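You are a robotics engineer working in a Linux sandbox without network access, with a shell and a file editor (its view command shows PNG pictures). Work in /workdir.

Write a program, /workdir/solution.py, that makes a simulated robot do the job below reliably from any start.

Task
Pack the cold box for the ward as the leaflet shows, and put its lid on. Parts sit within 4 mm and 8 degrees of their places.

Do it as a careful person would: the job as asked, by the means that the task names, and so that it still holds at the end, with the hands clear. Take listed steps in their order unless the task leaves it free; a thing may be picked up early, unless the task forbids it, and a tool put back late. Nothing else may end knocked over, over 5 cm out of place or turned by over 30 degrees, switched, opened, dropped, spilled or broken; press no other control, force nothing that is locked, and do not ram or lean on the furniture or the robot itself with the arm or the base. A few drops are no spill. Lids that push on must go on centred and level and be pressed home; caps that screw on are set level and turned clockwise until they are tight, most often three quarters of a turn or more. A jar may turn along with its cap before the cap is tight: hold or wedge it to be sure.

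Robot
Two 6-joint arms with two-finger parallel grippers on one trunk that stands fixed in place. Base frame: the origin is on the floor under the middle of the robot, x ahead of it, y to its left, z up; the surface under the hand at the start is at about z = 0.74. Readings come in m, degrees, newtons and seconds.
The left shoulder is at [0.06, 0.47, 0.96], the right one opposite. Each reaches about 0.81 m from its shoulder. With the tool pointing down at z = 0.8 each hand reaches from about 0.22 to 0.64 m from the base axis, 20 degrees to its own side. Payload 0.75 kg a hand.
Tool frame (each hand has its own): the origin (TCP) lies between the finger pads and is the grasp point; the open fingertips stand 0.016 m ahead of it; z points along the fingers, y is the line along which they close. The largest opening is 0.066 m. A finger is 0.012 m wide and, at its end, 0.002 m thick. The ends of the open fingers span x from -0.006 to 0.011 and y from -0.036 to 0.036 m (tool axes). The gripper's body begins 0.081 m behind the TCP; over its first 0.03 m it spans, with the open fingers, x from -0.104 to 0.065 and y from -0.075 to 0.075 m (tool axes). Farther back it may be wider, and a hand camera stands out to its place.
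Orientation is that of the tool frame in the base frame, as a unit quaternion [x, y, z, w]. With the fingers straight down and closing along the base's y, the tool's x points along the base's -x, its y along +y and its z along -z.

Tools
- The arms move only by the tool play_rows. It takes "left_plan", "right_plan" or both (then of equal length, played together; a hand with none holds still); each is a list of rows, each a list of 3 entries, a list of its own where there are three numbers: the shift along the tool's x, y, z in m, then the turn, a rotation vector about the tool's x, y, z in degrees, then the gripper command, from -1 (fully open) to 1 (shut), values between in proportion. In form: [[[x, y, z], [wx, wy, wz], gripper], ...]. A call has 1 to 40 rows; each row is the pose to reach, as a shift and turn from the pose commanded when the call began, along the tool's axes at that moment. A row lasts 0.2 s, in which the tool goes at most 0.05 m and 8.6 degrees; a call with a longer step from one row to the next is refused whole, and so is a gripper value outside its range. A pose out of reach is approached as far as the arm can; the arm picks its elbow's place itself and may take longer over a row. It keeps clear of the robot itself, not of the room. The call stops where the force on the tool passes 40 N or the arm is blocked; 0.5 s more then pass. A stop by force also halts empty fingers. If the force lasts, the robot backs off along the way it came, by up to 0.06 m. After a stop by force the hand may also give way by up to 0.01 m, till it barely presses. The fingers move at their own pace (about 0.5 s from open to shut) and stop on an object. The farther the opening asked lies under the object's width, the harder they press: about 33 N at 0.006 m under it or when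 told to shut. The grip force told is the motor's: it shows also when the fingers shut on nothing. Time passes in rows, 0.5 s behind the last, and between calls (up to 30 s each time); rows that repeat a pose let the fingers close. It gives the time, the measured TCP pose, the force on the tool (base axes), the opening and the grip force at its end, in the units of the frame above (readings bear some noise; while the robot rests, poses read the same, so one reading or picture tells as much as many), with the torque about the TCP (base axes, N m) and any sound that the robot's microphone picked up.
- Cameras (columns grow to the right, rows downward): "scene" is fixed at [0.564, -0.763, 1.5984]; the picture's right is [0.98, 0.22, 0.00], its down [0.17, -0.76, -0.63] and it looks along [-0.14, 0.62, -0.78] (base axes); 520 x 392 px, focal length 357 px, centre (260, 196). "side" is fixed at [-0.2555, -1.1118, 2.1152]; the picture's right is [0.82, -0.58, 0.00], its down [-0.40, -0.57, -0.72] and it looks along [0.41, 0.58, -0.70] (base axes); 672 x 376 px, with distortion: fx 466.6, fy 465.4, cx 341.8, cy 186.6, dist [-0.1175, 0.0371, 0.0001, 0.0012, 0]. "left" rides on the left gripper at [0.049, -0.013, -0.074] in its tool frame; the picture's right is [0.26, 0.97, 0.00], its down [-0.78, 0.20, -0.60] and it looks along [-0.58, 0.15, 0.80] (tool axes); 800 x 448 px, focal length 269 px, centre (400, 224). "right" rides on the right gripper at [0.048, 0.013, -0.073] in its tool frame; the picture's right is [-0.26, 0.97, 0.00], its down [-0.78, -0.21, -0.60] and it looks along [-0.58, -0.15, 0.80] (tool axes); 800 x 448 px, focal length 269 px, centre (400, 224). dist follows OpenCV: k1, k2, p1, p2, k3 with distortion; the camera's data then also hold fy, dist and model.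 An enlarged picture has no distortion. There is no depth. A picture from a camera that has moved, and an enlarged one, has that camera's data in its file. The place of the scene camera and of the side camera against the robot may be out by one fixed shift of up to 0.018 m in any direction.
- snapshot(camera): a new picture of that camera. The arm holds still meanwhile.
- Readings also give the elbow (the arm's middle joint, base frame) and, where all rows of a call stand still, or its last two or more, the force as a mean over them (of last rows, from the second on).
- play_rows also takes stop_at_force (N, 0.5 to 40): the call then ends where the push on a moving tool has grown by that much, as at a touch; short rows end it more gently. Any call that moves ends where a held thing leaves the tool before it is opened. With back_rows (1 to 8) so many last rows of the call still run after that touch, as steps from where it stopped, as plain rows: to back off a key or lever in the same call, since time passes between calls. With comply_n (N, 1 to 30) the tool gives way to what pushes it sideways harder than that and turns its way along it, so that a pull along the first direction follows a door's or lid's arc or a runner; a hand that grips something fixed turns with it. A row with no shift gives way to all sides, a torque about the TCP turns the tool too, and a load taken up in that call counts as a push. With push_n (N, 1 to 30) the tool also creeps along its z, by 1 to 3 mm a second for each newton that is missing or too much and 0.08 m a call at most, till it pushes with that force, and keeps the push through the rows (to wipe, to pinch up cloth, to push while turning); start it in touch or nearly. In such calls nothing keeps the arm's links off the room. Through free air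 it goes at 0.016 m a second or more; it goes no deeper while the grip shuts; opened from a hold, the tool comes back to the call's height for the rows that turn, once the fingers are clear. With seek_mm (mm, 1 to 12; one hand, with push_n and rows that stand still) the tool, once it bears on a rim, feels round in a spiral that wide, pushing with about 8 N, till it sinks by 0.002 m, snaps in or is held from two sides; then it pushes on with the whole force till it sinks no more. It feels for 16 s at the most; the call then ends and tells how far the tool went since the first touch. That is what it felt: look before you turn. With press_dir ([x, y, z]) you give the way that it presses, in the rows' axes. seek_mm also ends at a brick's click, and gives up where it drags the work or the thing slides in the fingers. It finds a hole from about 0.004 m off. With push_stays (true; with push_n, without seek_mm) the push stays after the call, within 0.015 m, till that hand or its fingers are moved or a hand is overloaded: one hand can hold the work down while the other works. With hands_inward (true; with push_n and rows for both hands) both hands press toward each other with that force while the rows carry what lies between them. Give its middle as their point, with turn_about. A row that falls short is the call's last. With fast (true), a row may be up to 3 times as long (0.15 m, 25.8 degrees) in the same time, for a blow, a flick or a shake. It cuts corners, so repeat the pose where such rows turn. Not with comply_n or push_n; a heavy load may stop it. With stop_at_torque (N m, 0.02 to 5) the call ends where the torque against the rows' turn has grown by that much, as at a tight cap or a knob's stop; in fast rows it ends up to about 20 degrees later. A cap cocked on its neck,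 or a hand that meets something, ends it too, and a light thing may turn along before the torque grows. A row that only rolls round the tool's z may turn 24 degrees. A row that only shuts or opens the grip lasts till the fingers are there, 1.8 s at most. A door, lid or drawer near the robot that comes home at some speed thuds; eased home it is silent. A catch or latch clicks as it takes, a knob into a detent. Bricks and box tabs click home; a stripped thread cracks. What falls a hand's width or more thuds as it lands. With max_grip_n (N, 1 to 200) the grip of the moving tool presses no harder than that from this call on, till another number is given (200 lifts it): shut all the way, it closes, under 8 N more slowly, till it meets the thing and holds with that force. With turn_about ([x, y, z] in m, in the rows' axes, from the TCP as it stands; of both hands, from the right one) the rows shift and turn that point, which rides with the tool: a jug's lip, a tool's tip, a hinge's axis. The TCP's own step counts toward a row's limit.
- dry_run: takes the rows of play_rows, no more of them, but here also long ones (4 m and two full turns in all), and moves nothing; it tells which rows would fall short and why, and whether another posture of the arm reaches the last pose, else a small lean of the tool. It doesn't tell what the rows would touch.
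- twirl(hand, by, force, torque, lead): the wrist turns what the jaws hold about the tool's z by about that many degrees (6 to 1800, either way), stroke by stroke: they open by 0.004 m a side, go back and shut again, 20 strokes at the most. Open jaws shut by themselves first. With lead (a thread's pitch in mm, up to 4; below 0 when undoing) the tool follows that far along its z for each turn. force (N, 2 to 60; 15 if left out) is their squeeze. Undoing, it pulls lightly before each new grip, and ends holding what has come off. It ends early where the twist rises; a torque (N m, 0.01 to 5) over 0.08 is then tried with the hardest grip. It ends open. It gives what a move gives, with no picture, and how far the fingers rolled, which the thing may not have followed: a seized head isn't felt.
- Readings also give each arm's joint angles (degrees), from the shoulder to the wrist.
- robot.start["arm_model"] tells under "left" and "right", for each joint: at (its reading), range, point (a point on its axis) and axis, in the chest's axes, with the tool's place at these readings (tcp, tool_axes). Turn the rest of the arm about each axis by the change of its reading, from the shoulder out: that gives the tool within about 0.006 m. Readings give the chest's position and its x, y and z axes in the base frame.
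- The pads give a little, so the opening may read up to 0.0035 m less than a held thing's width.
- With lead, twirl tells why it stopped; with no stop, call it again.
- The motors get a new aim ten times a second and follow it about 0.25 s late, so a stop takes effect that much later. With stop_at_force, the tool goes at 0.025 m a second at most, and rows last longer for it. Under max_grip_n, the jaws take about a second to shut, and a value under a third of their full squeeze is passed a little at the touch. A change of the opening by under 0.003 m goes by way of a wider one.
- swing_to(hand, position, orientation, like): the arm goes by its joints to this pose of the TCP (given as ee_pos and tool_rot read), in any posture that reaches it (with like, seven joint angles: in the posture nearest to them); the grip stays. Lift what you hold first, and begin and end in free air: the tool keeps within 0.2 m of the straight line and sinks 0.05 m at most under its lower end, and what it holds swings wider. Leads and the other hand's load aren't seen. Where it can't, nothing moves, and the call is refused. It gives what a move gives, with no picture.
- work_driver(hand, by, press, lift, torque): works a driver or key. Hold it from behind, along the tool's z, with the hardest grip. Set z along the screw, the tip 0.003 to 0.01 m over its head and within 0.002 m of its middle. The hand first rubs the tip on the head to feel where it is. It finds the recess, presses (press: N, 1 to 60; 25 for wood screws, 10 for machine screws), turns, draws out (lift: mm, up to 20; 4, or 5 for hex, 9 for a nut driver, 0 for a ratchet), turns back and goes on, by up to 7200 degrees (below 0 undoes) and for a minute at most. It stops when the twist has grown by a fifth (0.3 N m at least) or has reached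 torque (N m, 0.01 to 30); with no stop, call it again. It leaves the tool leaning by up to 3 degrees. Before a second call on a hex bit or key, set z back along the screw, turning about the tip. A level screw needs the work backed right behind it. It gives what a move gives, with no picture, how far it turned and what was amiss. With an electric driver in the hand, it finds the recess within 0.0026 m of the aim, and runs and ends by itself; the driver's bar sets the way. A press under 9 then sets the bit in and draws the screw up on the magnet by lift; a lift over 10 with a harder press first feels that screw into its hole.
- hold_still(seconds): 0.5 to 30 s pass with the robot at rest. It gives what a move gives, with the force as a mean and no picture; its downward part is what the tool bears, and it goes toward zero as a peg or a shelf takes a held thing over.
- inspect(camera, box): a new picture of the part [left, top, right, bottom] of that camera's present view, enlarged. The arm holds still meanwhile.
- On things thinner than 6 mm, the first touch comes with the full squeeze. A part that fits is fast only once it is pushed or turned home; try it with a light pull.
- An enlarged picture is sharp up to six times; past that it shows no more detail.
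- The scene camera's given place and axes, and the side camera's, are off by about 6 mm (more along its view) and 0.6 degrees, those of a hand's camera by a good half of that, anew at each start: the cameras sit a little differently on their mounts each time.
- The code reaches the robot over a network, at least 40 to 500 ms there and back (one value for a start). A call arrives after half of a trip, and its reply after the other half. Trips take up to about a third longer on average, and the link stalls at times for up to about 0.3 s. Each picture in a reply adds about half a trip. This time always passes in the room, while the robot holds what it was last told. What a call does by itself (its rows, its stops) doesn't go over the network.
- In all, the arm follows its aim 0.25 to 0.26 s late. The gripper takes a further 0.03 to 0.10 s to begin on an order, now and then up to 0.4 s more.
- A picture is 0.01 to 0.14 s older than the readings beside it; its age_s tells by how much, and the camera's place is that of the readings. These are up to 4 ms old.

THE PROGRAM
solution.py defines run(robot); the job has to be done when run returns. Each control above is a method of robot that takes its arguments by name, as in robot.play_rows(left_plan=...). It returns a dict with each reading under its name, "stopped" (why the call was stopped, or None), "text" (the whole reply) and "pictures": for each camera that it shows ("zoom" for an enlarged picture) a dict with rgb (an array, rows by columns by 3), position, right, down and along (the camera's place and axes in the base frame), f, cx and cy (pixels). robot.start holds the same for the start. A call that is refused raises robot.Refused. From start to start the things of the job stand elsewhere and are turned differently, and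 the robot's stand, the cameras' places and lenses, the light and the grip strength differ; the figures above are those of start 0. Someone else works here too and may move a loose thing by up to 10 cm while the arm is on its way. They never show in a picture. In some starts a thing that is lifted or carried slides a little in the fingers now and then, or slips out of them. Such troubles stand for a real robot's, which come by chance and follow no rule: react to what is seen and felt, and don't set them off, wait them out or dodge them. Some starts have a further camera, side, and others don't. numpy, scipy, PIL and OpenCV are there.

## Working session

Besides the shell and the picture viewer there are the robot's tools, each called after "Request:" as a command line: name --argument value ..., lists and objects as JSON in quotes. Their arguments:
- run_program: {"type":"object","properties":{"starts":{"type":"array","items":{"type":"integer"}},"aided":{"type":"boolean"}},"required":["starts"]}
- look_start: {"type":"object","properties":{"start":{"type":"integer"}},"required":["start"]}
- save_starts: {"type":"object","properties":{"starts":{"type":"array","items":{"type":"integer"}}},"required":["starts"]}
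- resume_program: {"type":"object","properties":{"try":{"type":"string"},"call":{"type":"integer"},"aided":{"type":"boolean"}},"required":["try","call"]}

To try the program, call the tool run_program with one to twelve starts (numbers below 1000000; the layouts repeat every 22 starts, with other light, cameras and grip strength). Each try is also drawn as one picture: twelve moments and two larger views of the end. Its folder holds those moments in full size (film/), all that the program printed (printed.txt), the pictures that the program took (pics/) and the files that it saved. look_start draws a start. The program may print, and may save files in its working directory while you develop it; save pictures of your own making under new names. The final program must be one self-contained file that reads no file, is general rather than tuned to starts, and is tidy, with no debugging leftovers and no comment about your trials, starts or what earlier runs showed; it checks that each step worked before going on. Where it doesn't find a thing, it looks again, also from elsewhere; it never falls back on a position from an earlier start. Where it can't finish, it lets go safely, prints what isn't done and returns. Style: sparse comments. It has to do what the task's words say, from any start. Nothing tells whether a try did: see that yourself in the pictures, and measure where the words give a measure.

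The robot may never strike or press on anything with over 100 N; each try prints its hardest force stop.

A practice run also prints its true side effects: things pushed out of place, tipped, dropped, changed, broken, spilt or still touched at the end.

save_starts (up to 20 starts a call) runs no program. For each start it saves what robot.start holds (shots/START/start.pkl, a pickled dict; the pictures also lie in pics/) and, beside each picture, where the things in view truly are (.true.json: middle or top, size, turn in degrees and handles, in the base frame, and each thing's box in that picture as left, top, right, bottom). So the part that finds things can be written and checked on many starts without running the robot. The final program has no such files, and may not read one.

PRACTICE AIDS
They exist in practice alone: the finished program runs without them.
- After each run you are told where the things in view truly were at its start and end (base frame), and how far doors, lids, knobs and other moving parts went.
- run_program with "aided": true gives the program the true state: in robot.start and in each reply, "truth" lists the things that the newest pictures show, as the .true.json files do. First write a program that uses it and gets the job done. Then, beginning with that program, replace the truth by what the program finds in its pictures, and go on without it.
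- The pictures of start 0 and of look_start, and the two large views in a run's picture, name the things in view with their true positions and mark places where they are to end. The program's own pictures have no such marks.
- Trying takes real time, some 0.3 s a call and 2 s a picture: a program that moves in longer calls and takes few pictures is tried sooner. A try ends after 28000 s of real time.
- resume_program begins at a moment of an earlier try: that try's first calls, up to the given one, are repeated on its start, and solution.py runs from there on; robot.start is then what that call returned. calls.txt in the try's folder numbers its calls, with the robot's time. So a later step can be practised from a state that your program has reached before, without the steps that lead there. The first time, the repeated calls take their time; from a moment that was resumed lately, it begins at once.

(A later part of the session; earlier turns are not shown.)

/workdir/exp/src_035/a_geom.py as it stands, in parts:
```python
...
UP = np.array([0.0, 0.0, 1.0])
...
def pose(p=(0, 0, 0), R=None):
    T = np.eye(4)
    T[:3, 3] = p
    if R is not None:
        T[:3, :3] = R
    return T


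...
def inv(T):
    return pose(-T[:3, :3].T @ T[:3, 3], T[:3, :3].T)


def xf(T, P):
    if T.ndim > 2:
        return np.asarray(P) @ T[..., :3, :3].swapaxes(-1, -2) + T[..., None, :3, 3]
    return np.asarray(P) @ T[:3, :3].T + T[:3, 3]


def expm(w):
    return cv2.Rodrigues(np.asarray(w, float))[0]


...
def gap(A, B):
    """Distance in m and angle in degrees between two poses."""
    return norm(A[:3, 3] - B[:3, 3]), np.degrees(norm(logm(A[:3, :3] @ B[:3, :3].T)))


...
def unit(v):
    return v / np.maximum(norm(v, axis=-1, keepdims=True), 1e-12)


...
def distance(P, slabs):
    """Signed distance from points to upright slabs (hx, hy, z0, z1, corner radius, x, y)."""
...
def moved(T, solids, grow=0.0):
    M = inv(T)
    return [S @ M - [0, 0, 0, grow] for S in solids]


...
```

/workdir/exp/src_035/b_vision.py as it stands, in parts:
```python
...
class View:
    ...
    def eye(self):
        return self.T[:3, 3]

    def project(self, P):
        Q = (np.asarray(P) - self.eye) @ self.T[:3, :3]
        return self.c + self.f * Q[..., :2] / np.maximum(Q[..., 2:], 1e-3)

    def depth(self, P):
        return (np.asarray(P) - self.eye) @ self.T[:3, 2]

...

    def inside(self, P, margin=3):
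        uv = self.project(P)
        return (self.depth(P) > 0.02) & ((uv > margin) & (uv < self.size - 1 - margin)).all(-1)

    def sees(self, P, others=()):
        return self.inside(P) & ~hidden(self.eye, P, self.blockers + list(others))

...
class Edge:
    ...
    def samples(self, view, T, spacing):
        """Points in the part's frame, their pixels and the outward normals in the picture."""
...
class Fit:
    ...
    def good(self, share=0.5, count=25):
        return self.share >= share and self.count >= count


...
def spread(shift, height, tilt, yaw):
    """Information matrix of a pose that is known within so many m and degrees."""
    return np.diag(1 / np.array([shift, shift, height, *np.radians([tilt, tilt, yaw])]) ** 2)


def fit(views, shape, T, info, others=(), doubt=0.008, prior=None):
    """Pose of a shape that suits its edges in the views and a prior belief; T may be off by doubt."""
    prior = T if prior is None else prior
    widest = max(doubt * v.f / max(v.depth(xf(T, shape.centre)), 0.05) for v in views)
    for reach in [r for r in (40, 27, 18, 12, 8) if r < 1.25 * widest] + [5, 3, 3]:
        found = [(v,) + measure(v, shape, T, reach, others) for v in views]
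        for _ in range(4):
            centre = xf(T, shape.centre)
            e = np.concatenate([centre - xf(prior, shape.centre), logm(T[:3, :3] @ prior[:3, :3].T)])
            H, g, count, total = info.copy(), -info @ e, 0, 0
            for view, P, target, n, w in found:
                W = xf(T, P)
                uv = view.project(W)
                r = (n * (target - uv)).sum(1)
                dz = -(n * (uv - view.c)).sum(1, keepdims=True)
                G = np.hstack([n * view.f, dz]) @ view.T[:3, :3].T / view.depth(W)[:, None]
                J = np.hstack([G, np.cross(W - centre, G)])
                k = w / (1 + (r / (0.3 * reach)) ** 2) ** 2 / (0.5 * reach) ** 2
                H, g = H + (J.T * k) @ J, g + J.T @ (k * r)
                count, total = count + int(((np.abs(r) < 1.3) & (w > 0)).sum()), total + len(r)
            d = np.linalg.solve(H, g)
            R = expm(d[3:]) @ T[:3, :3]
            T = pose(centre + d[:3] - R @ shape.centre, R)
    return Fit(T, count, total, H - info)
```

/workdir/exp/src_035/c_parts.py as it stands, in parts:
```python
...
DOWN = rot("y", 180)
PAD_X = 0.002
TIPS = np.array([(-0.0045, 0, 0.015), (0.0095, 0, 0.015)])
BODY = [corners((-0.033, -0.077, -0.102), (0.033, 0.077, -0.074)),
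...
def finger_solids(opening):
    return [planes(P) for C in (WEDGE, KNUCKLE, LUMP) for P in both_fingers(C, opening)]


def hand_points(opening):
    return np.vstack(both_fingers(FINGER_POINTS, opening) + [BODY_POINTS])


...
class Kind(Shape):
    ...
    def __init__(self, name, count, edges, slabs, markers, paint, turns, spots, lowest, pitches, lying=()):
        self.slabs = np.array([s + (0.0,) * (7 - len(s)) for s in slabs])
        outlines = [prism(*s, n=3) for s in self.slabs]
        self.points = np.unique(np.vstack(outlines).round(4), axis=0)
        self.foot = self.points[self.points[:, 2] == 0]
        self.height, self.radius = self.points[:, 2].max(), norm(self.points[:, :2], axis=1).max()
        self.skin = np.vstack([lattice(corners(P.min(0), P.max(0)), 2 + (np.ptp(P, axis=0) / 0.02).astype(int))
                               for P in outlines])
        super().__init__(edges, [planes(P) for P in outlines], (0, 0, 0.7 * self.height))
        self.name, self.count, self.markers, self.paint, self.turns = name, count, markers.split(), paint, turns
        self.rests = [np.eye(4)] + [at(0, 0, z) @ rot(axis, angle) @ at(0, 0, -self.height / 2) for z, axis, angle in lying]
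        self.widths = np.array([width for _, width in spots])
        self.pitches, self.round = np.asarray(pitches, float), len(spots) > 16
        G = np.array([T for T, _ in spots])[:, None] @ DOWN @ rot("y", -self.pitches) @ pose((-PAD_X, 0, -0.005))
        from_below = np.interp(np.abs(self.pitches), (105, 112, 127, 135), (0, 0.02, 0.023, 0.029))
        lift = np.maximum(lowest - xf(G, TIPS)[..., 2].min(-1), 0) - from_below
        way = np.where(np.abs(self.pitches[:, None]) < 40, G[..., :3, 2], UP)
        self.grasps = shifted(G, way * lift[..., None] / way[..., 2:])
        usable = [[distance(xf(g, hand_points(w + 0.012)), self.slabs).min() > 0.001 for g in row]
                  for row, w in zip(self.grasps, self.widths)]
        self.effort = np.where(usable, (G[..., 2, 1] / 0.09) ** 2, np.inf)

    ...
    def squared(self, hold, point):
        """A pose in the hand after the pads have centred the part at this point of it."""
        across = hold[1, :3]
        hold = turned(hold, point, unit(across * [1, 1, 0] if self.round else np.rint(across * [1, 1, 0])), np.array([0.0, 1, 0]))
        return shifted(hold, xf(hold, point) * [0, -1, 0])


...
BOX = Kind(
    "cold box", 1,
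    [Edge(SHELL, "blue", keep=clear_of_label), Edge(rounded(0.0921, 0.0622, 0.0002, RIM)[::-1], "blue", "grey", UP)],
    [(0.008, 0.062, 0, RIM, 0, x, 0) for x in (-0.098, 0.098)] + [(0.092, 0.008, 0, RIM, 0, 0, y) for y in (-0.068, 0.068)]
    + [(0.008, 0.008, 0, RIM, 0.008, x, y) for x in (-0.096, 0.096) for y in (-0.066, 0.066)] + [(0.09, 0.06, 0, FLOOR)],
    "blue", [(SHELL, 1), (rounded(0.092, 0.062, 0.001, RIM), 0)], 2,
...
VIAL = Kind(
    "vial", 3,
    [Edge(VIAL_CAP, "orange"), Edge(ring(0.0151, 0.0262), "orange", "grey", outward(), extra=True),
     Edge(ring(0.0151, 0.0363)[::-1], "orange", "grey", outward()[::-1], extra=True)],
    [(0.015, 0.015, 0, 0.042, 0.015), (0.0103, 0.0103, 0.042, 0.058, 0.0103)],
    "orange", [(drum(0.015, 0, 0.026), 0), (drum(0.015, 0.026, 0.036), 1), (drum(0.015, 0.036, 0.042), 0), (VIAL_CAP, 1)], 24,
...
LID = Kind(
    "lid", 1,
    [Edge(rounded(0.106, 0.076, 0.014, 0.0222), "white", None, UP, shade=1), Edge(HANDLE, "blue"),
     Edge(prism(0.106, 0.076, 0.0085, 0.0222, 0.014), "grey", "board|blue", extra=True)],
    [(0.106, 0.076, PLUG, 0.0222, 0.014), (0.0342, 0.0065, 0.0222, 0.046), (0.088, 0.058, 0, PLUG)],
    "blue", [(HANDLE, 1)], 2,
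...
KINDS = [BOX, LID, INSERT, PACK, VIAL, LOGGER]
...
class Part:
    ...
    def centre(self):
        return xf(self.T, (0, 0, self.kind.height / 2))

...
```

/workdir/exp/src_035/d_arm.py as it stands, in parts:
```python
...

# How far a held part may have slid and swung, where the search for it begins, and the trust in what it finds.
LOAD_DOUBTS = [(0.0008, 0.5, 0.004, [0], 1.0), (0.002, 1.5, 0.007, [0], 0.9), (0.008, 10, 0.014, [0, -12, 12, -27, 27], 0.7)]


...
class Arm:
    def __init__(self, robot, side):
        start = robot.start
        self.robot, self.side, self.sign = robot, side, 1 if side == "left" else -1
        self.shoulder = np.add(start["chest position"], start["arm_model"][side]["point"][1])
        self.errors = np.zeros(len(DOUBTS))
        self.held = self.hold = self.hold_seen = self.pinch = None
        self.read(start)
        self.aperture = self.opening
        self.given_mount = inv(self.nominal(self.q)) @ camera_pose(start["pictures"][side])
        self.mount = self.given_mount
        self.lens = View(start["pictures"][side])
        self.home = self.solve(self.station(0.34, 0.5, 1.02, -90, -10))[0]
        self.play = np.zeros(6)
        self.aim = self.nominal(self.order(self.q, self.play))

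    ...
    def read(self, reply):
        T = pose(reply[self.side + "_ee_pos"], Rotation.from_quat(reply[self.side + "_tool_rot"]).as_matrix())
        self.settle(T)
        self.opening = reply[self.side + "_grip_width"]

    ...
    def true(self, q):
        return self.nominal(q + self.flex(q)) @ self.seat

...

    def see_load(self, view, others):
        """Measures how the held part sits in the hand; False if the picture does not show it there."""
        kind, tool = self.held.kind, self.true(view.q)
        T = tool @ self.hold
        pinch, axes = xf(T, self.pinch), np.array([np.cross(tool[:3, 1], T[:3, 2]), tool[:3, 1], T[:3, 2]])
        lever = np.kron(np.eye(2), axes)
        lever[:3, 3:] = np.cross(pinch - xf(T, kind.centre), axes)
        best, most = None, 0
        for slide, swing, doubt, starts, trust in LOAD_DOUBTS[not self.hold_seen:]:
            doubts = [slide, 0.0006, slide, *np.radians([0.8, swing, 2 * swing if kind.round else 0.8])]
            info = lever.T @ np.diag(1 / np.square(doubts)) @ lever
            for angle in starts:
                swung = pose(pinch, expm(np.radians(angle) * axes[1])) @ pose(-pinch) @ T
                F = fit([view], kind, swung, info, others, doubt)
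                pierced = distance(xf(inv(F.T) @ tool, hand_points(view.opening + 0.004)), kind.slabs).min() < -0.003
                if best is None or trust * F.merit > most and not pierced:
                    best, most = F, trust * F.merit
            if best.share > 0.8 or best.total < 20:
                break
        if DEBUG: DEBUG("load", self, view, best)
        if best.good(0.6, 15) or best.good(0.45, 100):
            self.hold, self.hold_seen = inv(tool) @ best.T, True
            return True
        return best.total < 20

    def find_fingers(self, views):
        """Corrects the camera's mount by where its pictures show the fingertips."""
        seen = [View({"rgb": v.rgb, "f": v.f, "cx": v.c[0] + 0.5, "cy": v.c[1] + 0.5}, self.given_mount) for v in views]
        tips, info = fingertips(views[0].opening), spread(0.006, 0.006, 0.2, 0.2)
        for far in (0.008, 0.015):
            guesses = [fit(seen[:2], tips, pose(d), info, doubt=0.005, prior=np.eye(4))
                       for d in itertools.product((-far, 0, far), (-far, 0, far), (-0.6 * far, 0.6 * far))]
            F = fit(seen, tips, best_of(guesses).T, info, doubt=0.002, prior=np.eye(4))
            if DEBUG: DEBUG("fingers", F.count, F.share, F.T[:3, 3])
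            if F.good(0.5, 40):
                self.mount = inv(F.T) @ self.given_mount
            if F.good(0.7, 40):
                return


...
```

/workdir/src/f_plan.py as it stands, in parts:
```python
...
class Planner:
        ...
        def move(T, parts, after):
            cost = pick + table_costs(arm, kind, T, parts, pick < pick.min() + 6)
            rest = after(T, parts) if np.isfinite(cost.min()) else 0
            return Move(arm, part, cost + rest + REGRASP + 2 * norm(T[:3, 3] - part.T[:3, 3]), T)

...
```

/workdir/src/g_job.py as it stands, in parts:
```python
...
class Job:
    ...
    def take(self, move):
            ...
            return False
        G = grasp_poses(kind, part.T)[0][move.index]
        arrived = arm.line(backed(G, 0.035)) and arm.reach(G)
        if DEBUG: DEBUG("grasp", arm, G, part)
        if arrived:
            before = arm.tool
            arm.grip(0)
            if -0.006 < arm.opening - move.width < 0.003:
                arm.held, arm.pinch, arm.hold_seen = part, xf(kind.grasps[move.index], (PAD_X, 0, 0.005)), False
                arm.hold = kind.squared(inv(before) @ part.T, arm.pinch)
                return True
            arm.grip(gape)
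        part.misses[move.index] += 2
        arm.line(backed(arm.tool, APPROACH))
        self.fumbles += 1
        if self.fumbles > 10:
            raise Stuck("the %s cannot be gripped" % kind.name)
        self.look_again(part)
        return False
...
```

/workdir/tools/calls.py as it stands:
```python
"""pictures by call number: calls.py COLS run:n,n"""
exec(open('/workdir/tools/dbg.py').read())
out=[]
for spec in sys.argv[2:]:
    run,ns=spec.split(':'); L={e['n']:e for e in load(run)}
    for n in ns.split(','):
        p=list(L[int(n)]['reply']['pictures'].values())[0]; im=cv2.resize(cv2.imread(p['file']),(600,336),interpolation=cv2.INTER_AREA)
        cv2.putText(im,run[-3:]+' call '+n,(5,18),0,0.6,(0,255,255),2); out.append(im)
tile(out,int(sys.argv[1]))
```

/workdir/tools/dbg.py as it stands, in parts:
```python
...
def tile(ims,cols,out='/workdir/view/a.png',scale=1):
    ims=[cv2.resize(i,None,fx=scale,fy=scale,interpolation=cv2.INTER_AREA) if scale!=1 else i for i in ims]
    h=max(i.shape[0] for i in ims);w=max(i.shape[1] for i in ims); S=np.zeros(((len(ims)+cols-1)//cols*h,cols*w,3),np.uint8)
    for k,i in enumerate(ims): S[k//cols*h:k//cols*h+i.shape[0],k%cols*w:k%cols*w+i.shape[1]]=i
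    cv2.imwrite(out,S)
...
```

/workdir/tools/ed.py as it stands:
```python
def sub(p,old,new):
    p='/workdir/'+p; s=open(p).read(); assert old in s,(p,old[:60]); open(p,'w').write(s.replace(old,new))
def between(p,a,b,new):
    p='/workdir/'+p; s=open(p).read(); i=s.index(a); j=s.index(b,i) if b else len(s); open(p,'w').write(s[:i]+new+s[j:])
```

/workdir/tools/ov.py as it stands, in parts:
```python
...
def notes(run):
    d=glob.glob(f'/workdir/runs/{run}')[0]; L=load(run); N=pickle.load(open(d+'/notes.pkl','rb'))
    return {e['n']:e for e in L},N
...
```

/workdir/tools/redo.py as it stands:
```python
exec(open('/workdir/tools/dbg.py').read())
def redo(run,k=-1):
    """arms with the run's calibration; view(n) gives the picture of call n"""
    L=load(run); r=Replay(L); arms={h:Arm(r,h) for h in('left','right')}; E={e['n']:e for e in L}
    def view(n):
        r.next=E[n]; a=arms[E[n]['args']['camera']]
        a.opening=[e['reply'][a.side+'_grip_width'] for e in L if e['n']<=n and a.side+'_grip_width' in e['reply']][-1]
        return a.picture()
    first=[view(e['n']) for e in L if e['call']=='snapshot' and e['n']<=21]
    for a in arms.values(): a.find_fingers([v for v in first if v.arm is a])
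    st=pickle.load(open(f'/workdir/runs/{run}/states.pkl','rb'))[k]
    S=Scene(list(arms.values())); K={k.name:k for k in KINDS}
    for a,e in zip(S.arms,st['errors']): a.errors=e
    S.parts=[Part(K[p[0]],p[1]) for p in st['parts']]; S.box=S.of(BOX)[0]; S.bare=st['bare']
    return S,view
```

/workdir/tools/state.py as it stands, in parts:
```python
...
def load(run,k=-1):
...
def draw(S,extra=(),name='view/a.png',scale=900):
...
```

```bash
cd /workdir && head -3 runs/036_start374/debug.txt; awk '$1>=184 && $1<=272' runs/036_start374/debug.txt | cut -c1-130 | grep -vE "part |  box " | cut -c1-110 | head -90
```

```text
 21 fingers 404 0.8244897959183674 [ 0.0057 -0.0004 -0.0037]
 21 fingers 421 0.9053763440860215 [ 0.0028 -0.0016 -0.0027]
 21 BOXPLAN right > [ 0.33 -0.04] yaw -162, in way [] fixed []
184  SEATED vial True [31.3 32.7 53.3] err 1.6 mm 0.5 deg 
184 MOVE vial left at [0.557 0.112 0.775] a20 p15 c2.4  t=366
188   grasp err [-0.8 0.7 0.8 mm 0.3 0.2 0.1 deg]
191    load 101 0.98 [-1.1 2.9 0.2 mm -0.1 0.4 0.2 deg] open 28.3
193    load 0 0.00 [0.0 0.0 0.0 mm -0.0 -0.0 0.0 deg] open 20.2
196    load 0 0.00 [0.0 0.0 0.0 mm -0.0 -0.0 -0.0 deg] open 20.2
196    align [0.8 8.2 46.4 mm 1.5 -0.2 -0.4 deg] 8.3 
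199    load 0 0.00 [0.0 -0.0 -0.0 mm -0.0 0.0 -0.0 deg] open 20.2
202    load 0 0.00 [0.0 0.0 -0.0 mm 0.0 0.0 0.0 deg] open 20.2
202    align [1.1 2.3 32.9 mm 0.1 0.4 -0.3 deg] 2.6 
205    load 0 0.00 [0.0 0.0 -0.0 mm 0.0 0.0 -0.0 deg] open 20.2
208    load 0 0.00 [0.0 -0.0 0.0 mm 0.0 -0.0 0.0 deg] open 20.2
208    align [0.6 1.5 33.6 mm 0.2 0.3 -0.1 deg] 1.6 
210    load 0 0.00 [0.0 0.0 -0.0 mm -0.0 0.0 -0.0 deg] open 20.2
210    align [1.6 0.2 29.1 mm -0.2 -0.2 -0.3 deg] 1.7 
212    load 0 0.00 [0.0 0.0 0.0 mm -0.0 -0.0 -0.0 deg] open 20.2
212    align [0.3 0.3 29.2 mm -0.2 -0.0 -0.3 deg] 0.5 
214    load 0 0.00 [0.0 0.0 -0.0 mm 0.0 0.0 0.0 deg] open 20.2
214    enter [-1.8 5.7 24.3 mm 1.2 0.4 0.3 deg] 6.1 
218    load 0 0.00 [0.0 0.0 0.0 mm 0.0 0.0 0.0 deg] open 20.2
218    align [-1.4 2.1 34.4 mm 0.5 0.2 0.4 deg] 2.6 
220    load 0 0.00 [0.0 0.0 0.0 mm -0.0 0.0 -0.0 deg] open 20.2
220    align [-0.3 0.9 29.1 mm 0.1 0.0 0.4 deg] 1.0 
222    load 0 0.00 [0.0 0.0 0.0 mm 0.0 -0.0 0.0 deg] open 20.2
222    enter [-1.6 6.4 24.4 mm 1.4 0.5 -0.1 deg] 6.6 
226    load 0 0.00 [-0.0 -0.0 0.0 mm 0.0 0.0 0.0 deg] open 20.2
226    align [-0.9 3.0 32.5 mm 0.5 0.4 -0.1 deg] 3.2 
228    load 0 0.00 [0.0 0.0 -0.0 mm 0.0 0.0 -0.0 deg] open 20.2
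228    align [0.6 0.6 29.6 mm 0.0 -0.0 0.0 deg] 0.9 
230    load 0 0.00 [0.0 -0.0 -0.0 mm -0.0 0.0 -0.0 deg] open 20.2
230    enter [-0.3 5.2 24.2 mm 1.1 0.2 0.1 deg] 5.2 
235    load 0 0.00 [0.0 -0.0 0.0 mm -0.0 -0.0 -0.0 deg] open 20.2
238    load 0 0.00 [0.0 0.0 0.0 mm -0.0 0.0 0.0 deg] open 20.2
238    align [0.9 2.2 33.3 mm -0.1 0.1 -0.3 deg] 2.5 
240    load 0 0.00 [0.0 -0.0 -0.0 mm -0.0 -0.0 -0.0 deg] open 20.2
240    align [1.1 0.5 26.2 mm -0.2 -0.1 -0.3 deg] 1.3 
242    load 0 0.00 [0.0 -0.0 0.0 mm 0.0 -0.0 0.0 deg] open 20.2
242    enter [-0.9 5.4 24.3 mm 1.3 0.3 0.2 deg] 5.5 
246    load 0 0.00 [0.0 -0.0 0.0 mm -0.0 -0.0 -0.0 deg] open 20.2
246    align [-0.2 0.8 33.5 mm 0.0 0.1 0.3 deg] 0.9 
248    load 0 0.00 [0.0 0.0 0.0 mm -0.0 0.0 0.0 deg] open 20.2
248    enter [-1.2 5.0 24.5 mm 1.1 0.3 -0.0 deg] 5.1 
252    load 0 0.00 [-0.0 0.0 -0.0 mm -0.0 0.0 0.0 deg] open 20.2
252    align [0.6 1.0 32.1 mm 0.3 -0.0 -0.1 deg] 1.2 
254    load 0 0.00 [0.0 0.0 0.0 mm 0.0 0.0 -0.0 deg] open 20.2
254    enter [-0.6 4.8 24.2 mm 1.0 0.4 0.4 deg] 4.9 
259    load 0 0.00 [0.0 -0.0 -0.0 mm -0.0 0.0 -0.0 deg] open 20.2
261   down [2.5 -22.3 16.8 mm -4.2 0.9 0.2 deg]
265    load 0 0.00 [0.0 0.0 0.0 mm 0.0 0.0 0.0 deg] open 16.8
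267   down [4.0 -1.3 -14.2 mm -0.1 0.3 0.6 deg]
270 MOVE vial left at [0.373 0.121 0.754] a13 p15 c2.7  t=521
272 MOVE vial left at [0.342 0.118 0.753] a23 p52 c14.1 > [0.37 0.16] tilt 0 yaw -149 t=526
```

```bash
cd /workdir && python3 tools/calls.py 3 036_start374:191,193,214,259,265,270 2>&1 | tail -1; grep snapshot runs/036_start374/calls.txt | awk '$1>255&&$1<275{printf $1" "}'
```

```text
IndexError: list index out of range
259 265 272 274 
```

```bash
cd /workdir && python3 tools/calls.py 3 036_start374:191,193,214,259,265,272
```

```text
(no output)
```

View /workdir/view/a.png

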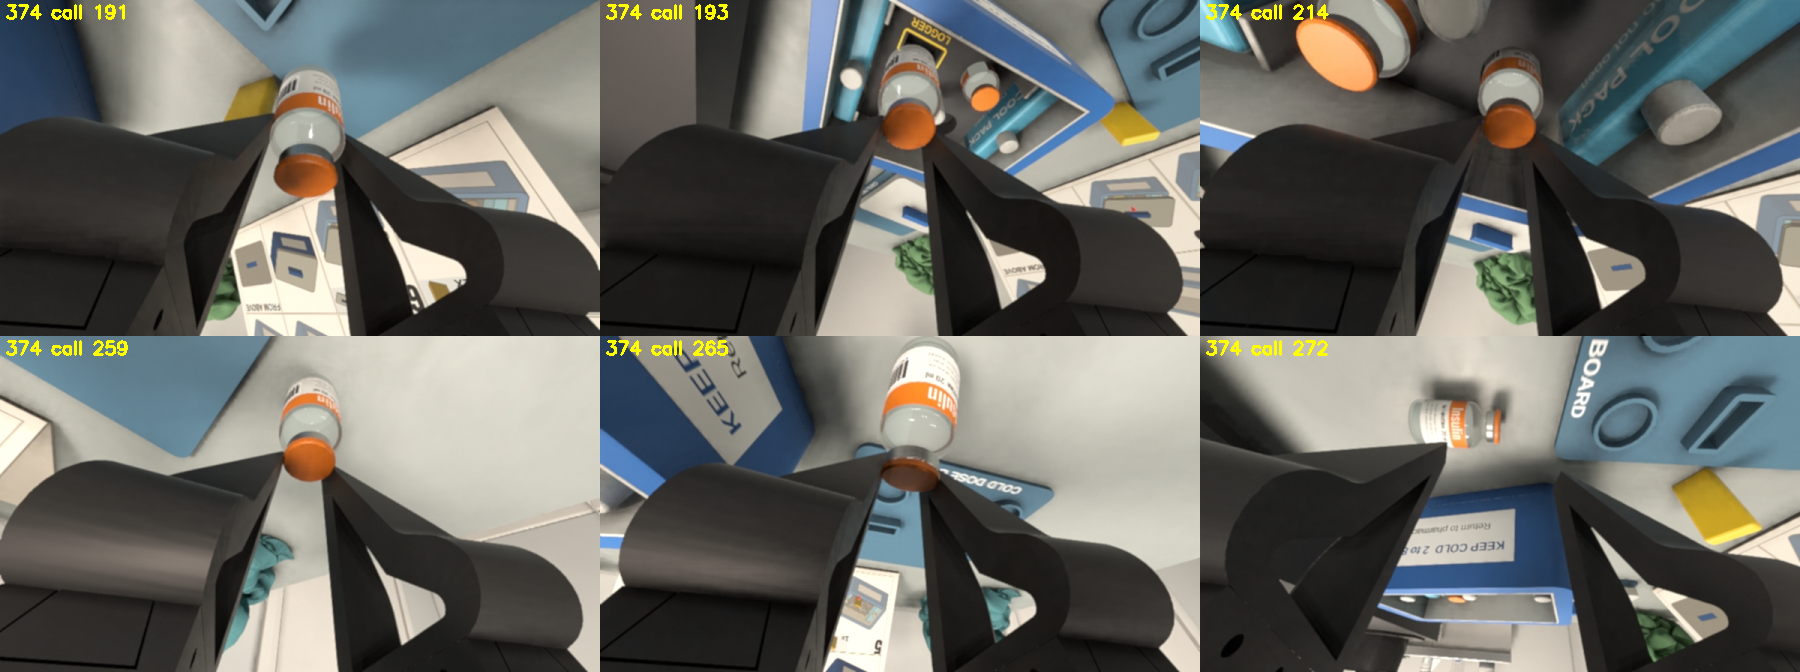

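```bash
cd /workdir && grep -n "pinch" src/*.py dev/rec.py tools/*.py | cut -c1-150; cat > /tmp/e.py <<'E'
exec(open('/workdir/tools/ed.py').read())
d='src/d_arm.py'
sub(d,"""# How far a held part may have slid and swung, where the search for it begins, and the trust in what it finds.
LOAD_DOUBTS = [(0.0008, 0.5, 0.004, [0], 1.0), (0.002, 1.5, 0.007, [0], 0.9), (0.008, 10, 0.014, [0, -12, 12, -27, 27], 0.7)]
""","""# How far a held part may have slid and swung, the drops and swings from which it is sought, and the trust in what is found.
LOAD_DOUBTS = [(0.0008, 0.5, 0.004, [0], [0], 1.0), (0.002, 1.5, 0.007, [0], [0], 0.9),
               (0.008, 10, 0.014, [0], [0, -12, 12, -27, 27], 0.7), (0.008, 10, 0.01, [0.01, 0.02], [0, -15, 15, -30, 30], 0.6)]
""")
sub(d,"self.held = self.hold = self.hold_seen = self.pinch = None","self.held = self.hold = self.hold_seen = self.hold_width = None")
between(d,"    def see_load(self","    def find_fingers",'''    def see_load(self, view, others):
        """Measures how the held part sits in the hand; False if the picture does not show it there."""
        kind, tool = self.held.kind, self.true(view.q)
        T, pinch, steady = tool @ self.hold, xf(tool, PINCH), abs(view.opening - self.hold_width) < 0.002
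        axes = np.array([np.cross(tool[:3, 1], T[:3, 2]), tool[:3, 1], T[:3, 2]])
        down = unit(axes[1] * axes[1, 2] - UP)
        lever = np.kron(np.eye(2), axes)
        lever[:3, 3:] = np.cross(pinch - xf(T, kind.centre), axes)
        best, most, self.hold_seen = None, 0, self.hold_seen and steady
        for slide, swing, doubt, drops, angles, trust in LOAD_DOUBTS[not self.hold_seen:]:
            doubts = [slide, 0.0006, slide, *np.radians([0.8, swing, 2 * swing if kind.round else 0.8])]
            info = lever.T @ np.diag(1 / np.square(doubts)) @ lever
            for drop, angle in itertools.product(drops, angles):
                swung = pose(pinch, expm(np.radians(angle) * axes[1])) @ pose(drop * down - pinch) @ T
                F = fit([view], kind, swung, info, others, doubt)
                gaps = distance(xf(inv(F.T) @ tool, hand_points(view.opening + 0.004)), kind.slabs)
                if best is None or trust * F.merit > most and -0.003 < gaps.min() < 0.008:
                    best, most = F, trust * F.merit
            if best.good(0.8, 15) or best.total < 20 and steady:
                break
        if DEBUG: DEBUG("load", self, view, best)
        if best.good(0.6, 15) or best.good(0.45, 100):
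            self.hold, self.hold_seen, self.hold_width = inv(tool) @ best.T, True, view.opening
            return True
        return best.total < 20 and steady

''')
sub('src/c_parts.py',"PAD_X = 0.002\n","PINCH = np.array([0.002, 0, 0.005])\n")
sub('src/c_parts.py',"pose((-PAD_X, 0, -0.005))","pose(-PINCH)")
sub('src/g_job.py',"""                arm.held, arm.pinch, arm.hold_seen = part, xf(kind.grasps[move.index], (PAD_X, 0, 0.005)), False
                arm.hold = kind.squared(inv(before) @ part.T, arm.pinch)
""","""                arm.held, arm.hold_seen, arm.hold_width = part, False, arm.opening
                arm.hold = kind.squared(inv(before) @ part.T, xf(kind.grasps[move.index], PINCH))
""")
E
python3 /tmp/e.py; grep -n PAD_X src/*.py tools/*.py | cut -c1-100
cat > /tmp/t5.py <<'E'
import os; os.environ['OMP_NUM_THREADS']=os.environ['OPENBLAS_NUM_THREADS']='1'
exec(open('/workdir/tools/redo.py').read())
import time
run='036_start374'; S,view=redo(run); N=pickle.load(open(f'/workdir/runs/{run}/notes.pkl','rb'))
n0=[n for n in N if n['what']=='load' and n['n']==191][0]
arm=S.arms[0]; arm.held=Part(VIAL,np.eye(4)); arm.hold=inv(n0['tool'])@n0['T']; arm.hold_seen=True; arm.hold_width=n0['opening']
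ims=[]
def DEBUG(w,a,v,F): print(F.count,F.total,(inv(a.hold)@inv(a.true(v.q))@F.T)[:3,3]*1e3,gap(a.true(v.q)@a.hold,F.T)[1]); ims.append(draw(v,[(VIAL,F.T)],2,crop=(300,0,520,260)))
for n in(193,196,214,259,265):
    v=view(n); t=time.time(); print(n,arm.see_load(v,[]),time.time()-t)
tile(ims,5)
E
python3 /tmp/t5.py
```

```text
src/d_arm.py:86:        self.held = self.hold = self.hold_seen = self.pinch = None
src/d_arm.py:266:        pinch, axes = xf(T, self.pinch), np.array([np.cross(tool[:3, 1], T[:3, 2]), tool[:3, 1], T[:3, 2]])
src/d_arm.py:268:        lever[:3, 3:] = np.cross(pinch - xf(T, kind.centre), axes)
src/d_arm.py:274:                swung = pose(pinch, expm(np.radians(angle) * axes[1])) @ pose(-pinch) @ T
src/g_job.py:222:                arm.held, arm.pinch, arm.hold_seen = part, xf(kind.grasps[move.index], (PAD_X, 0, 0.005)), False
src/g_job.py:223:                arm.hold = kind.squared(inv(before) @ part.T, arm.pinch)
tools/t55.py:8:pinch=xf(T,(0,0,.046)); axes=np.array([np.cross(tool[:3,1],T[:3,2]),tool[:3,1],T[:3,2]])
tools/t55.py:9:lever=np.kron(np.eye(2),axes); lever[:3,3:]=np.cross(pinch-xf(T,kind.centre),axes)
tools/t55.py:14:        sw=pose(pinch,expm(np.radians(a)*axes[1]))@pose(-pinch)@T
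tools/t39.py:12:        rows.append((k.name,int(m.group(5)),run[9:],m.group(3),xf(inv(ld[0]['tool'])
73 74 [  0.3617  -0.5814 -23.9405] 4.74766429259285
193 True 0.301128625869751
73 75 [-2.3072  4.4799  0.6296] 5.22159924739616
196 True 0.11811041831970215
70 75 [-0.0131  0.2063 -0.0452] 0.1599526680337905
214 True 0.01602625846862793
63 75 [ 0.4993 -0.4603 -1.1867] 0.656800958154079
259 True 0.015995025634765625
82 82 [-8.0272 19.9522 13.7524] 20.23653782708927
265 True 0.10875368118286133
```

View /workdir/view/a.png

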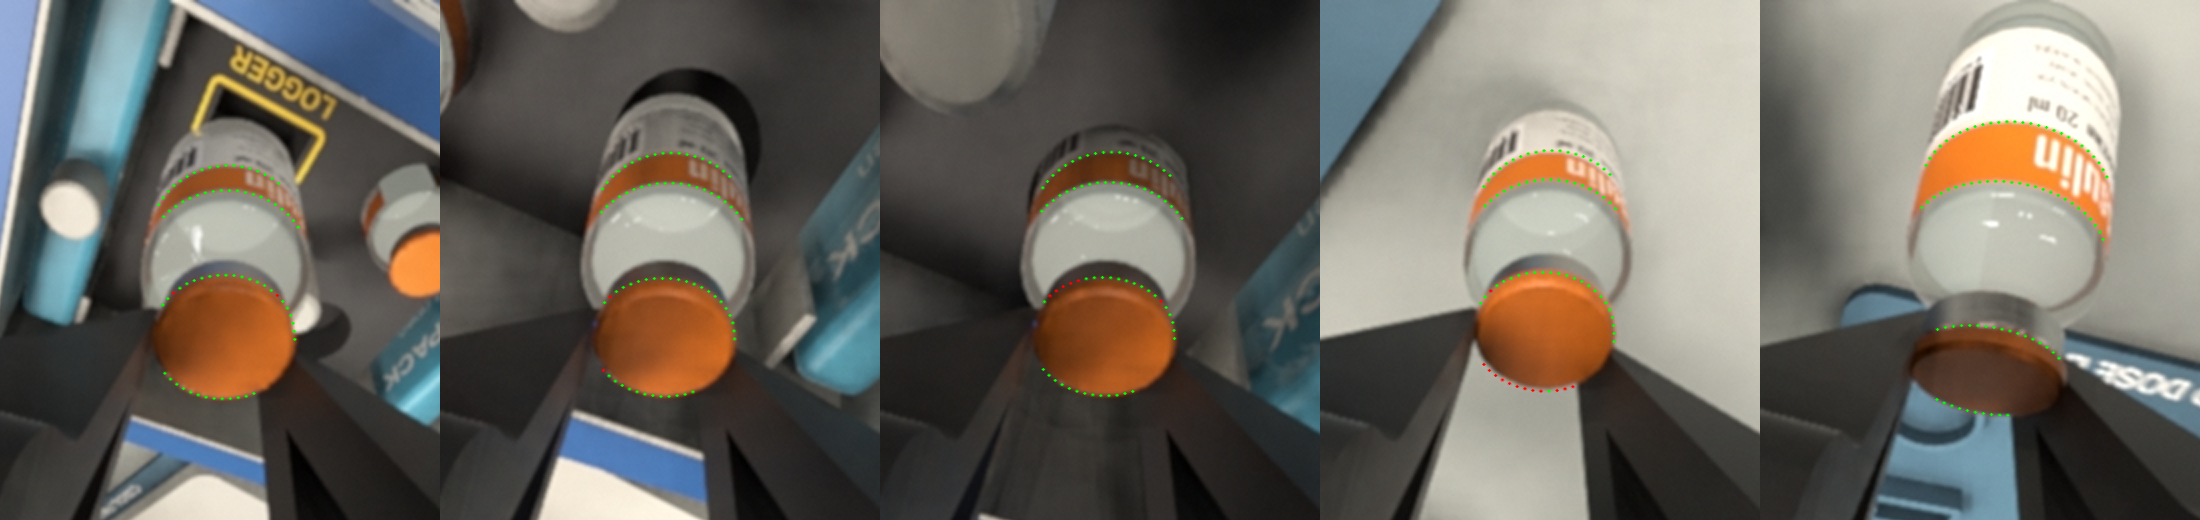

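```bash
cd /workdir && cat > tools/loads.py <<'E'
"""reruns see_load on the doubtful in-hand fits of dev runs"""
import os; os.environ['OMP_NUM_THREADS']=os.environ['OPENBLAS_NUM_THREADS']='1'
exec(open('/workdir/tools/dbg.py').read())
K={k.name:k for k in KINDS}; last=[None]
def DEBUG(w,a,v,F): last[0]=F
class A(Arm):
    def __init__(s): pass
    def true(s,q): return s.T
tot=0
for run in sys.argv[1:]:
    run=os.path.basename(run); L={e['n']:e for e in load(run)}; N=[n for n in pickle.load(open(f'/workdir/runs/{run}/notes.pkl','rb')) if n['what']=='load']
    for a,b in zip(N,N[1:]):
        if a['kind']!=b['kind'] or b['n']-a['n']>6 or a['share']<.6: continue
        if b['share']>.8 and b['count']>=15 and abs(a['opening']-b['opening'])<.002: continue
        p=dict(list(L[b['n']]['reply']['pictures'].values())[0]); p['rgb']=cv2.imread(p['file'])[...,::-1]
        v=View(p,b['cam']); v.blockers=moved(b['tool'],finger_solids(b['opening']),.002); v.q=None; v.opening=b['opening']
        arm=A(); arm.T=b['tool']; arm.held=Part(K[b['kind']],np.eye(4)); arm.hold=inv(a['tool'])@a['T']; arm.hold_seen=True; arm.hold_width=a['opening']
        ok=arm.see_load(v,[]); F=last[0]; d=gap(F.T,b['T']); tot+=1
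        if d[0]>.002 or d[1]>2 or not ok: print(run[-3:],b['n'],b['kind'],'old %d %.2f'%(b['count'],b['share']),'new %d %.2f'%(F.count,F.share),ok,'diff %.1f mm %.1f deg'%(d[0]*1e3,d[1]),'open %.1f>%.1f'%(a['opening']*1e3,b['opening']*1e3))
print(tot,'checked')
E
python3 tools/loads.py runs/031_* runs/032_* > /tmp/l1.txt & python3 tools/loads.py runs/035_* runs/036_* > /tmp/l2.txt; wait; cat /tmp/l1.txt /tmp/l2.txt
```

```text
312 32 logger old 17 0.77 new 8 0.50 True diff 13.2 mm 12.9 deg open 11.1>11.1
349 257 logger old 40 0.74 new 44 0.90 True diff 10.3 mm 7.0 deg open 28.9>28.9
53 checked
365 240 logger old 41 0.79 new 42 0.84 True diff 2.0 mm 1.7 deg open 29.2>29.2
366 221 logger old 39 0.80 new 58 0.81 True diff 3.6 mm 5.5 deg open 28.9>28.9
374 193 vial old 0 0.00 new 73 0.99 True diff 24.0 mm 4.9 deg open 28.3>20.2
51 checked
```

```bash
cd /workdir && awk '$1>=253 && $1<=259' runs/031_start349/debug.txt | grep -v "part " | cut -c1-110; awk '$1>=219 && $1<=222' runs/036_start366/debug.txt | grep -v "part "| cut -c1-110;  awk '$1>=28 && $1<=33' runs/032_start312/debug.txt | grep -v "part "| cut -c1-110; awk '$1>=28 && $1<=33' runs/031_start312/debug.txt | grep -v "part "| cut -c1-110
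```

```text
253    load 50 1.00 [-0.4 -0.0 1.3 mm -0.2 0.1 0.3 deg] open 28.9
253    box 25 0.58 [-0.4 0.2 0.0 mm 0.0 0.0 0.1 deg]
255    load 51 1.00 [0.1 -0.4 0.2 mm -0.1 -0.1 0.0 deg] open 28.9
255    box 228 1.00 [0.4 0.6 0.3 mm -0.1 -0.3 0.0 deg]
257    load 40 0.74 [0.2 -2.1 0.5 mm -1.5 -0.0 -0.1 deg] open 28.9
257    box 194 0.95 [-0.3 -0.4 -0.1 mm -0.1 0.1 -0.1 deg]
257    align [-2.7 -5.1 24.9 mm -1.9 0.5 -0.2 deg] 5.8 
259    load 49 0.96 [-0.3 1.8 -0.1 mm 1.5 0.1 0.1 deg] open 28.9
259    box 218 1.00 [0.2 0.0 0.1 mm -0.0 -0.0 -0.0 deg]
259    align [-0.2 4.1 32.6 mm 1.5 -0.3 -0.1 deg] 4.1 
219    load 67 0.88 [-0.1 0.2 0.3 mm 0.0 0.3 0.0 deg] open 28.9
219    box 70 1.00 [0.1 0.0 0.1 mm 0.0 -0.0 0.0 deg]
219    align [-0.3 -0.4 30.7 mm -0.1 0.1 -0.3 deg] 0.6 
221    load 39 0.80 [0.1 -0.0 -0.8 mm -0.1 -0.2 -0.1 deg] open 28.9
221    box 57 1.00 [-0.1 -0.1 0.0 mm -0.0 0.1 0.0 deg]
221    enter [-0.2 0.8 11.9 mm -0.1 -0.4 0.2 deg] 0.9 
222    home [2.6 1.5 6.3 mm 0.2 -0.6 0.3 deg] 3.1 
 28    load 15 0.79 [12.5 0.1 5.4 mm -0.0 -12.3 0.0 deg] open 10.7
 28    box 139 0.99 [0.4 0.3 0.2 mm 0.1 -0.1 -0.0 deg]
 31    load 24 1.00 [-12.4 0.4 -1.7 mm 0.3 12.2 -0.1 deg] open 10.7
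 31    box 15 1.00 [-1.8 -0.0 -0.4 mm -0.0 0.1 -0.1 deg]
 33   down [-1.8 1.3 -0.1 mm 0.4 0.4 0.4 deg]
 29    load 14 0.88 [12.7 0.1 3.9 mm -0.0 -12.8 -0.0 deg] open 11.1
 29    box 175 1.00 [0.4 0.3 0.2 mm 0.1 -0.1 -0.1 deg]
 32    load 17 0.77 [0.2 0.3 0.2 mm 0.3 0.0 0.0 deg] open 11.1
 32    box 18 1.00 [-1.5 1.1 -0.4 mm -0.0 0.0 -0.0 deg]
```

```bash
cd /workdir && cat > /tmp/e.py <<'E'
exec(open('/workdir/tools/ed.py').read())
d='src/d_arm.py'
sub(d,"""                if best is None or trust * F.merit > most and -0.003 < gaps.min() < 0.008:
                    best, most = F, trust * F.merit""","""                if best is None or trust * (F.merit + 20) > most and -0.003 < gaps.min() < 0.008:
                    best, most = F, trust * (F.merit + 20)""")
b='src/b_vision.py'
sub(b,"""    def inside(self, P, margin=3):""",'''    def leverage(self, P, n, centre):
        """How far points move along normals in the picture as their part shifts and turns about a centre."""
        dz = -(n * (self.project(P) - self.c)).sum(1, keepdims=True)
        G = np.hstack([n * self.f, dz]) @ self.T[:3, :3].T / self.depth(P)[:, None]
        return np.hstack([G, np.cross(P - centre, G)])

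    def inside(self, P, margin=3):''')
sub(b,"""                uv = view.project(W)
                r = (n * (target - uv)).sum(1)
                dz = -(n * (uv - view.c)).sum(1, keepdims=True)
                G = np.hstack([n * view.f, dz]) @ view.T[:3, :3].T / view.depth(W)[:, None]
                J = np.hstack([G, np.cross(W - centre, G)])
""","""                r, J = (n * (target - view.project(W))).sum(1), view.leverage(W, n, centre)
""")
E
python3 /tmp/e.py; cat > /tmp/t6.py <<'E'
import os; os.environ['OMP_NUM_THREADS']=os.environ['OPENBLAS_NUM_THREADS']='1'
exec(open('/workdir/tools/dbg.py').read())
def info(view,shape,T,others):
    solids=moved(T,shape.solids,-.0017)+list(others); H=np.zeros((6,6))
    for e in shape.edges:
        P,_,n=e.samples(view,T,8); ok=view.sees(xf(T,P),solids)
        J=view.leverage(xf(T,P[ok]),n[ok],xf(T,shape.centre)); H+=J.T@J*(0.3 if e.extra else 1)
    return H
for run in sys.argv[1:]:
    run=os.path.basename(run); L={e['n']:e for e in load(run)}; N=[n for n in pickle.load(open(f'/workdir/runs/{run}/notes.pkl','rb')) if n['what']=='watch']
    if len(N)<4: continue
    lid,box=N[-4],N[-3]
    p=dict(list(L[lid['n']]['reply']['pictures'].values())[0]); p['rgb']=cv2.imread(p['file'])[...,::-1]
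    v=View(p,box['cam']); v.blockers=moved(box['tool'],finger_solids(box['opening']),.002)
    B,T=box['T'],lid['T']
    Hb=info(v,BOX,B,moved(T,LID.solids,.006)); Hl=info(v,LID,T,moved(B,BOX.solids))
    Cb=np.linalg.inv(Hb+spread(.008,.005,1.2,2)); Cl=np.linalg.inv(Hl+spread(.008,.008,1.5,2))
    R=B[:3,:3]; sd=lambda C:np.sqrt(np.diag(R.T@C[:3,:3]@R))*1e3
    az=xf(inv(B),v.eye)
    print(run[-3:],'az %4d'%np.degrees(np.arctan2(az[1],az[0])),'box',sd(Cb).round(1),'lid',sd(Cl).round(1))
E
python3 /tmp/t6.py runs/035_* runs/036_*
```

```text
354 az -151 box [0.9 1.4 2.4] lid [0.5 0.3 0.4]
355 az -160 box [2.3 2.7 4.6] lid [0.4 0.2 0.4]
356 az  -91 box [0.2 0.4 1.5] lid [0.2 0.3 0.2]
357 az  173 box [1.1 2.3 5. ] lid [0.4 0.2 0.3]
358 az -117 box [1.2 0.8 1.4] lid [0.1 0.6 0.4]
359 az  -89 box [0.2 0.4 0.7] lid [0.3 0.5 0.3]
360 az   21 box [0.9 1.1 1.6] lid [0.5 0.2 0.4]
361 az  -97 box [0.2 0.5 0.7] lid [0.3 0.6 0.4]
362 az   81 box [0.2 0.5 0.7] lid [0.3 0.6 0.4]
363 az   84 box [0.2 0.4 0.7] lid [0.2 0.4 0.3]
364 az -154 box [1.1 1.6 2.8] lid [0.5 0.3 0.4]
365 az -159 box [1.6 1.8 3.8] lid [0.5 0.3 0.4]
366 az  127 box [0.5 0.8 1.2] lid [0.7 1.  0.6]
367 az   67 box [0.3 0.6 0.9] lid [0.4 1.2 0.6]
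368 az   65 box [0.3 0.8 1.1] lid [0.4 1.1 0.6]
369 az -113 box [0.3 0.6 1. ] lid [0.4 1.1 0.6]
370 az -150 box [0.8 1.3 2.6] lid [0.4 0.4 0.3]
371 az -139 box [0.6 2.  3.2] lid [0.3 0.3 0.5]
372 az  157 box [0.5 0.6 1. ] lid [0.8 0.3 0.4]
373 az  -89 box [0.2 0.4 0.5] lid [0.3 1.1 0.5]
374 az -113 box [0.3 0.6 1. ] lid [0.4 1.1 0.6]
375 az -116 box [0.5 0.7 0.9] lid [0.5 1.1 0.6]
376 az -152 box [0.9 1.2 2.3] lid [0.4 0.3 0.3]
377 az -162 box [2.5 2.7 4.4] lid [0.6 0.2 0.3]
```

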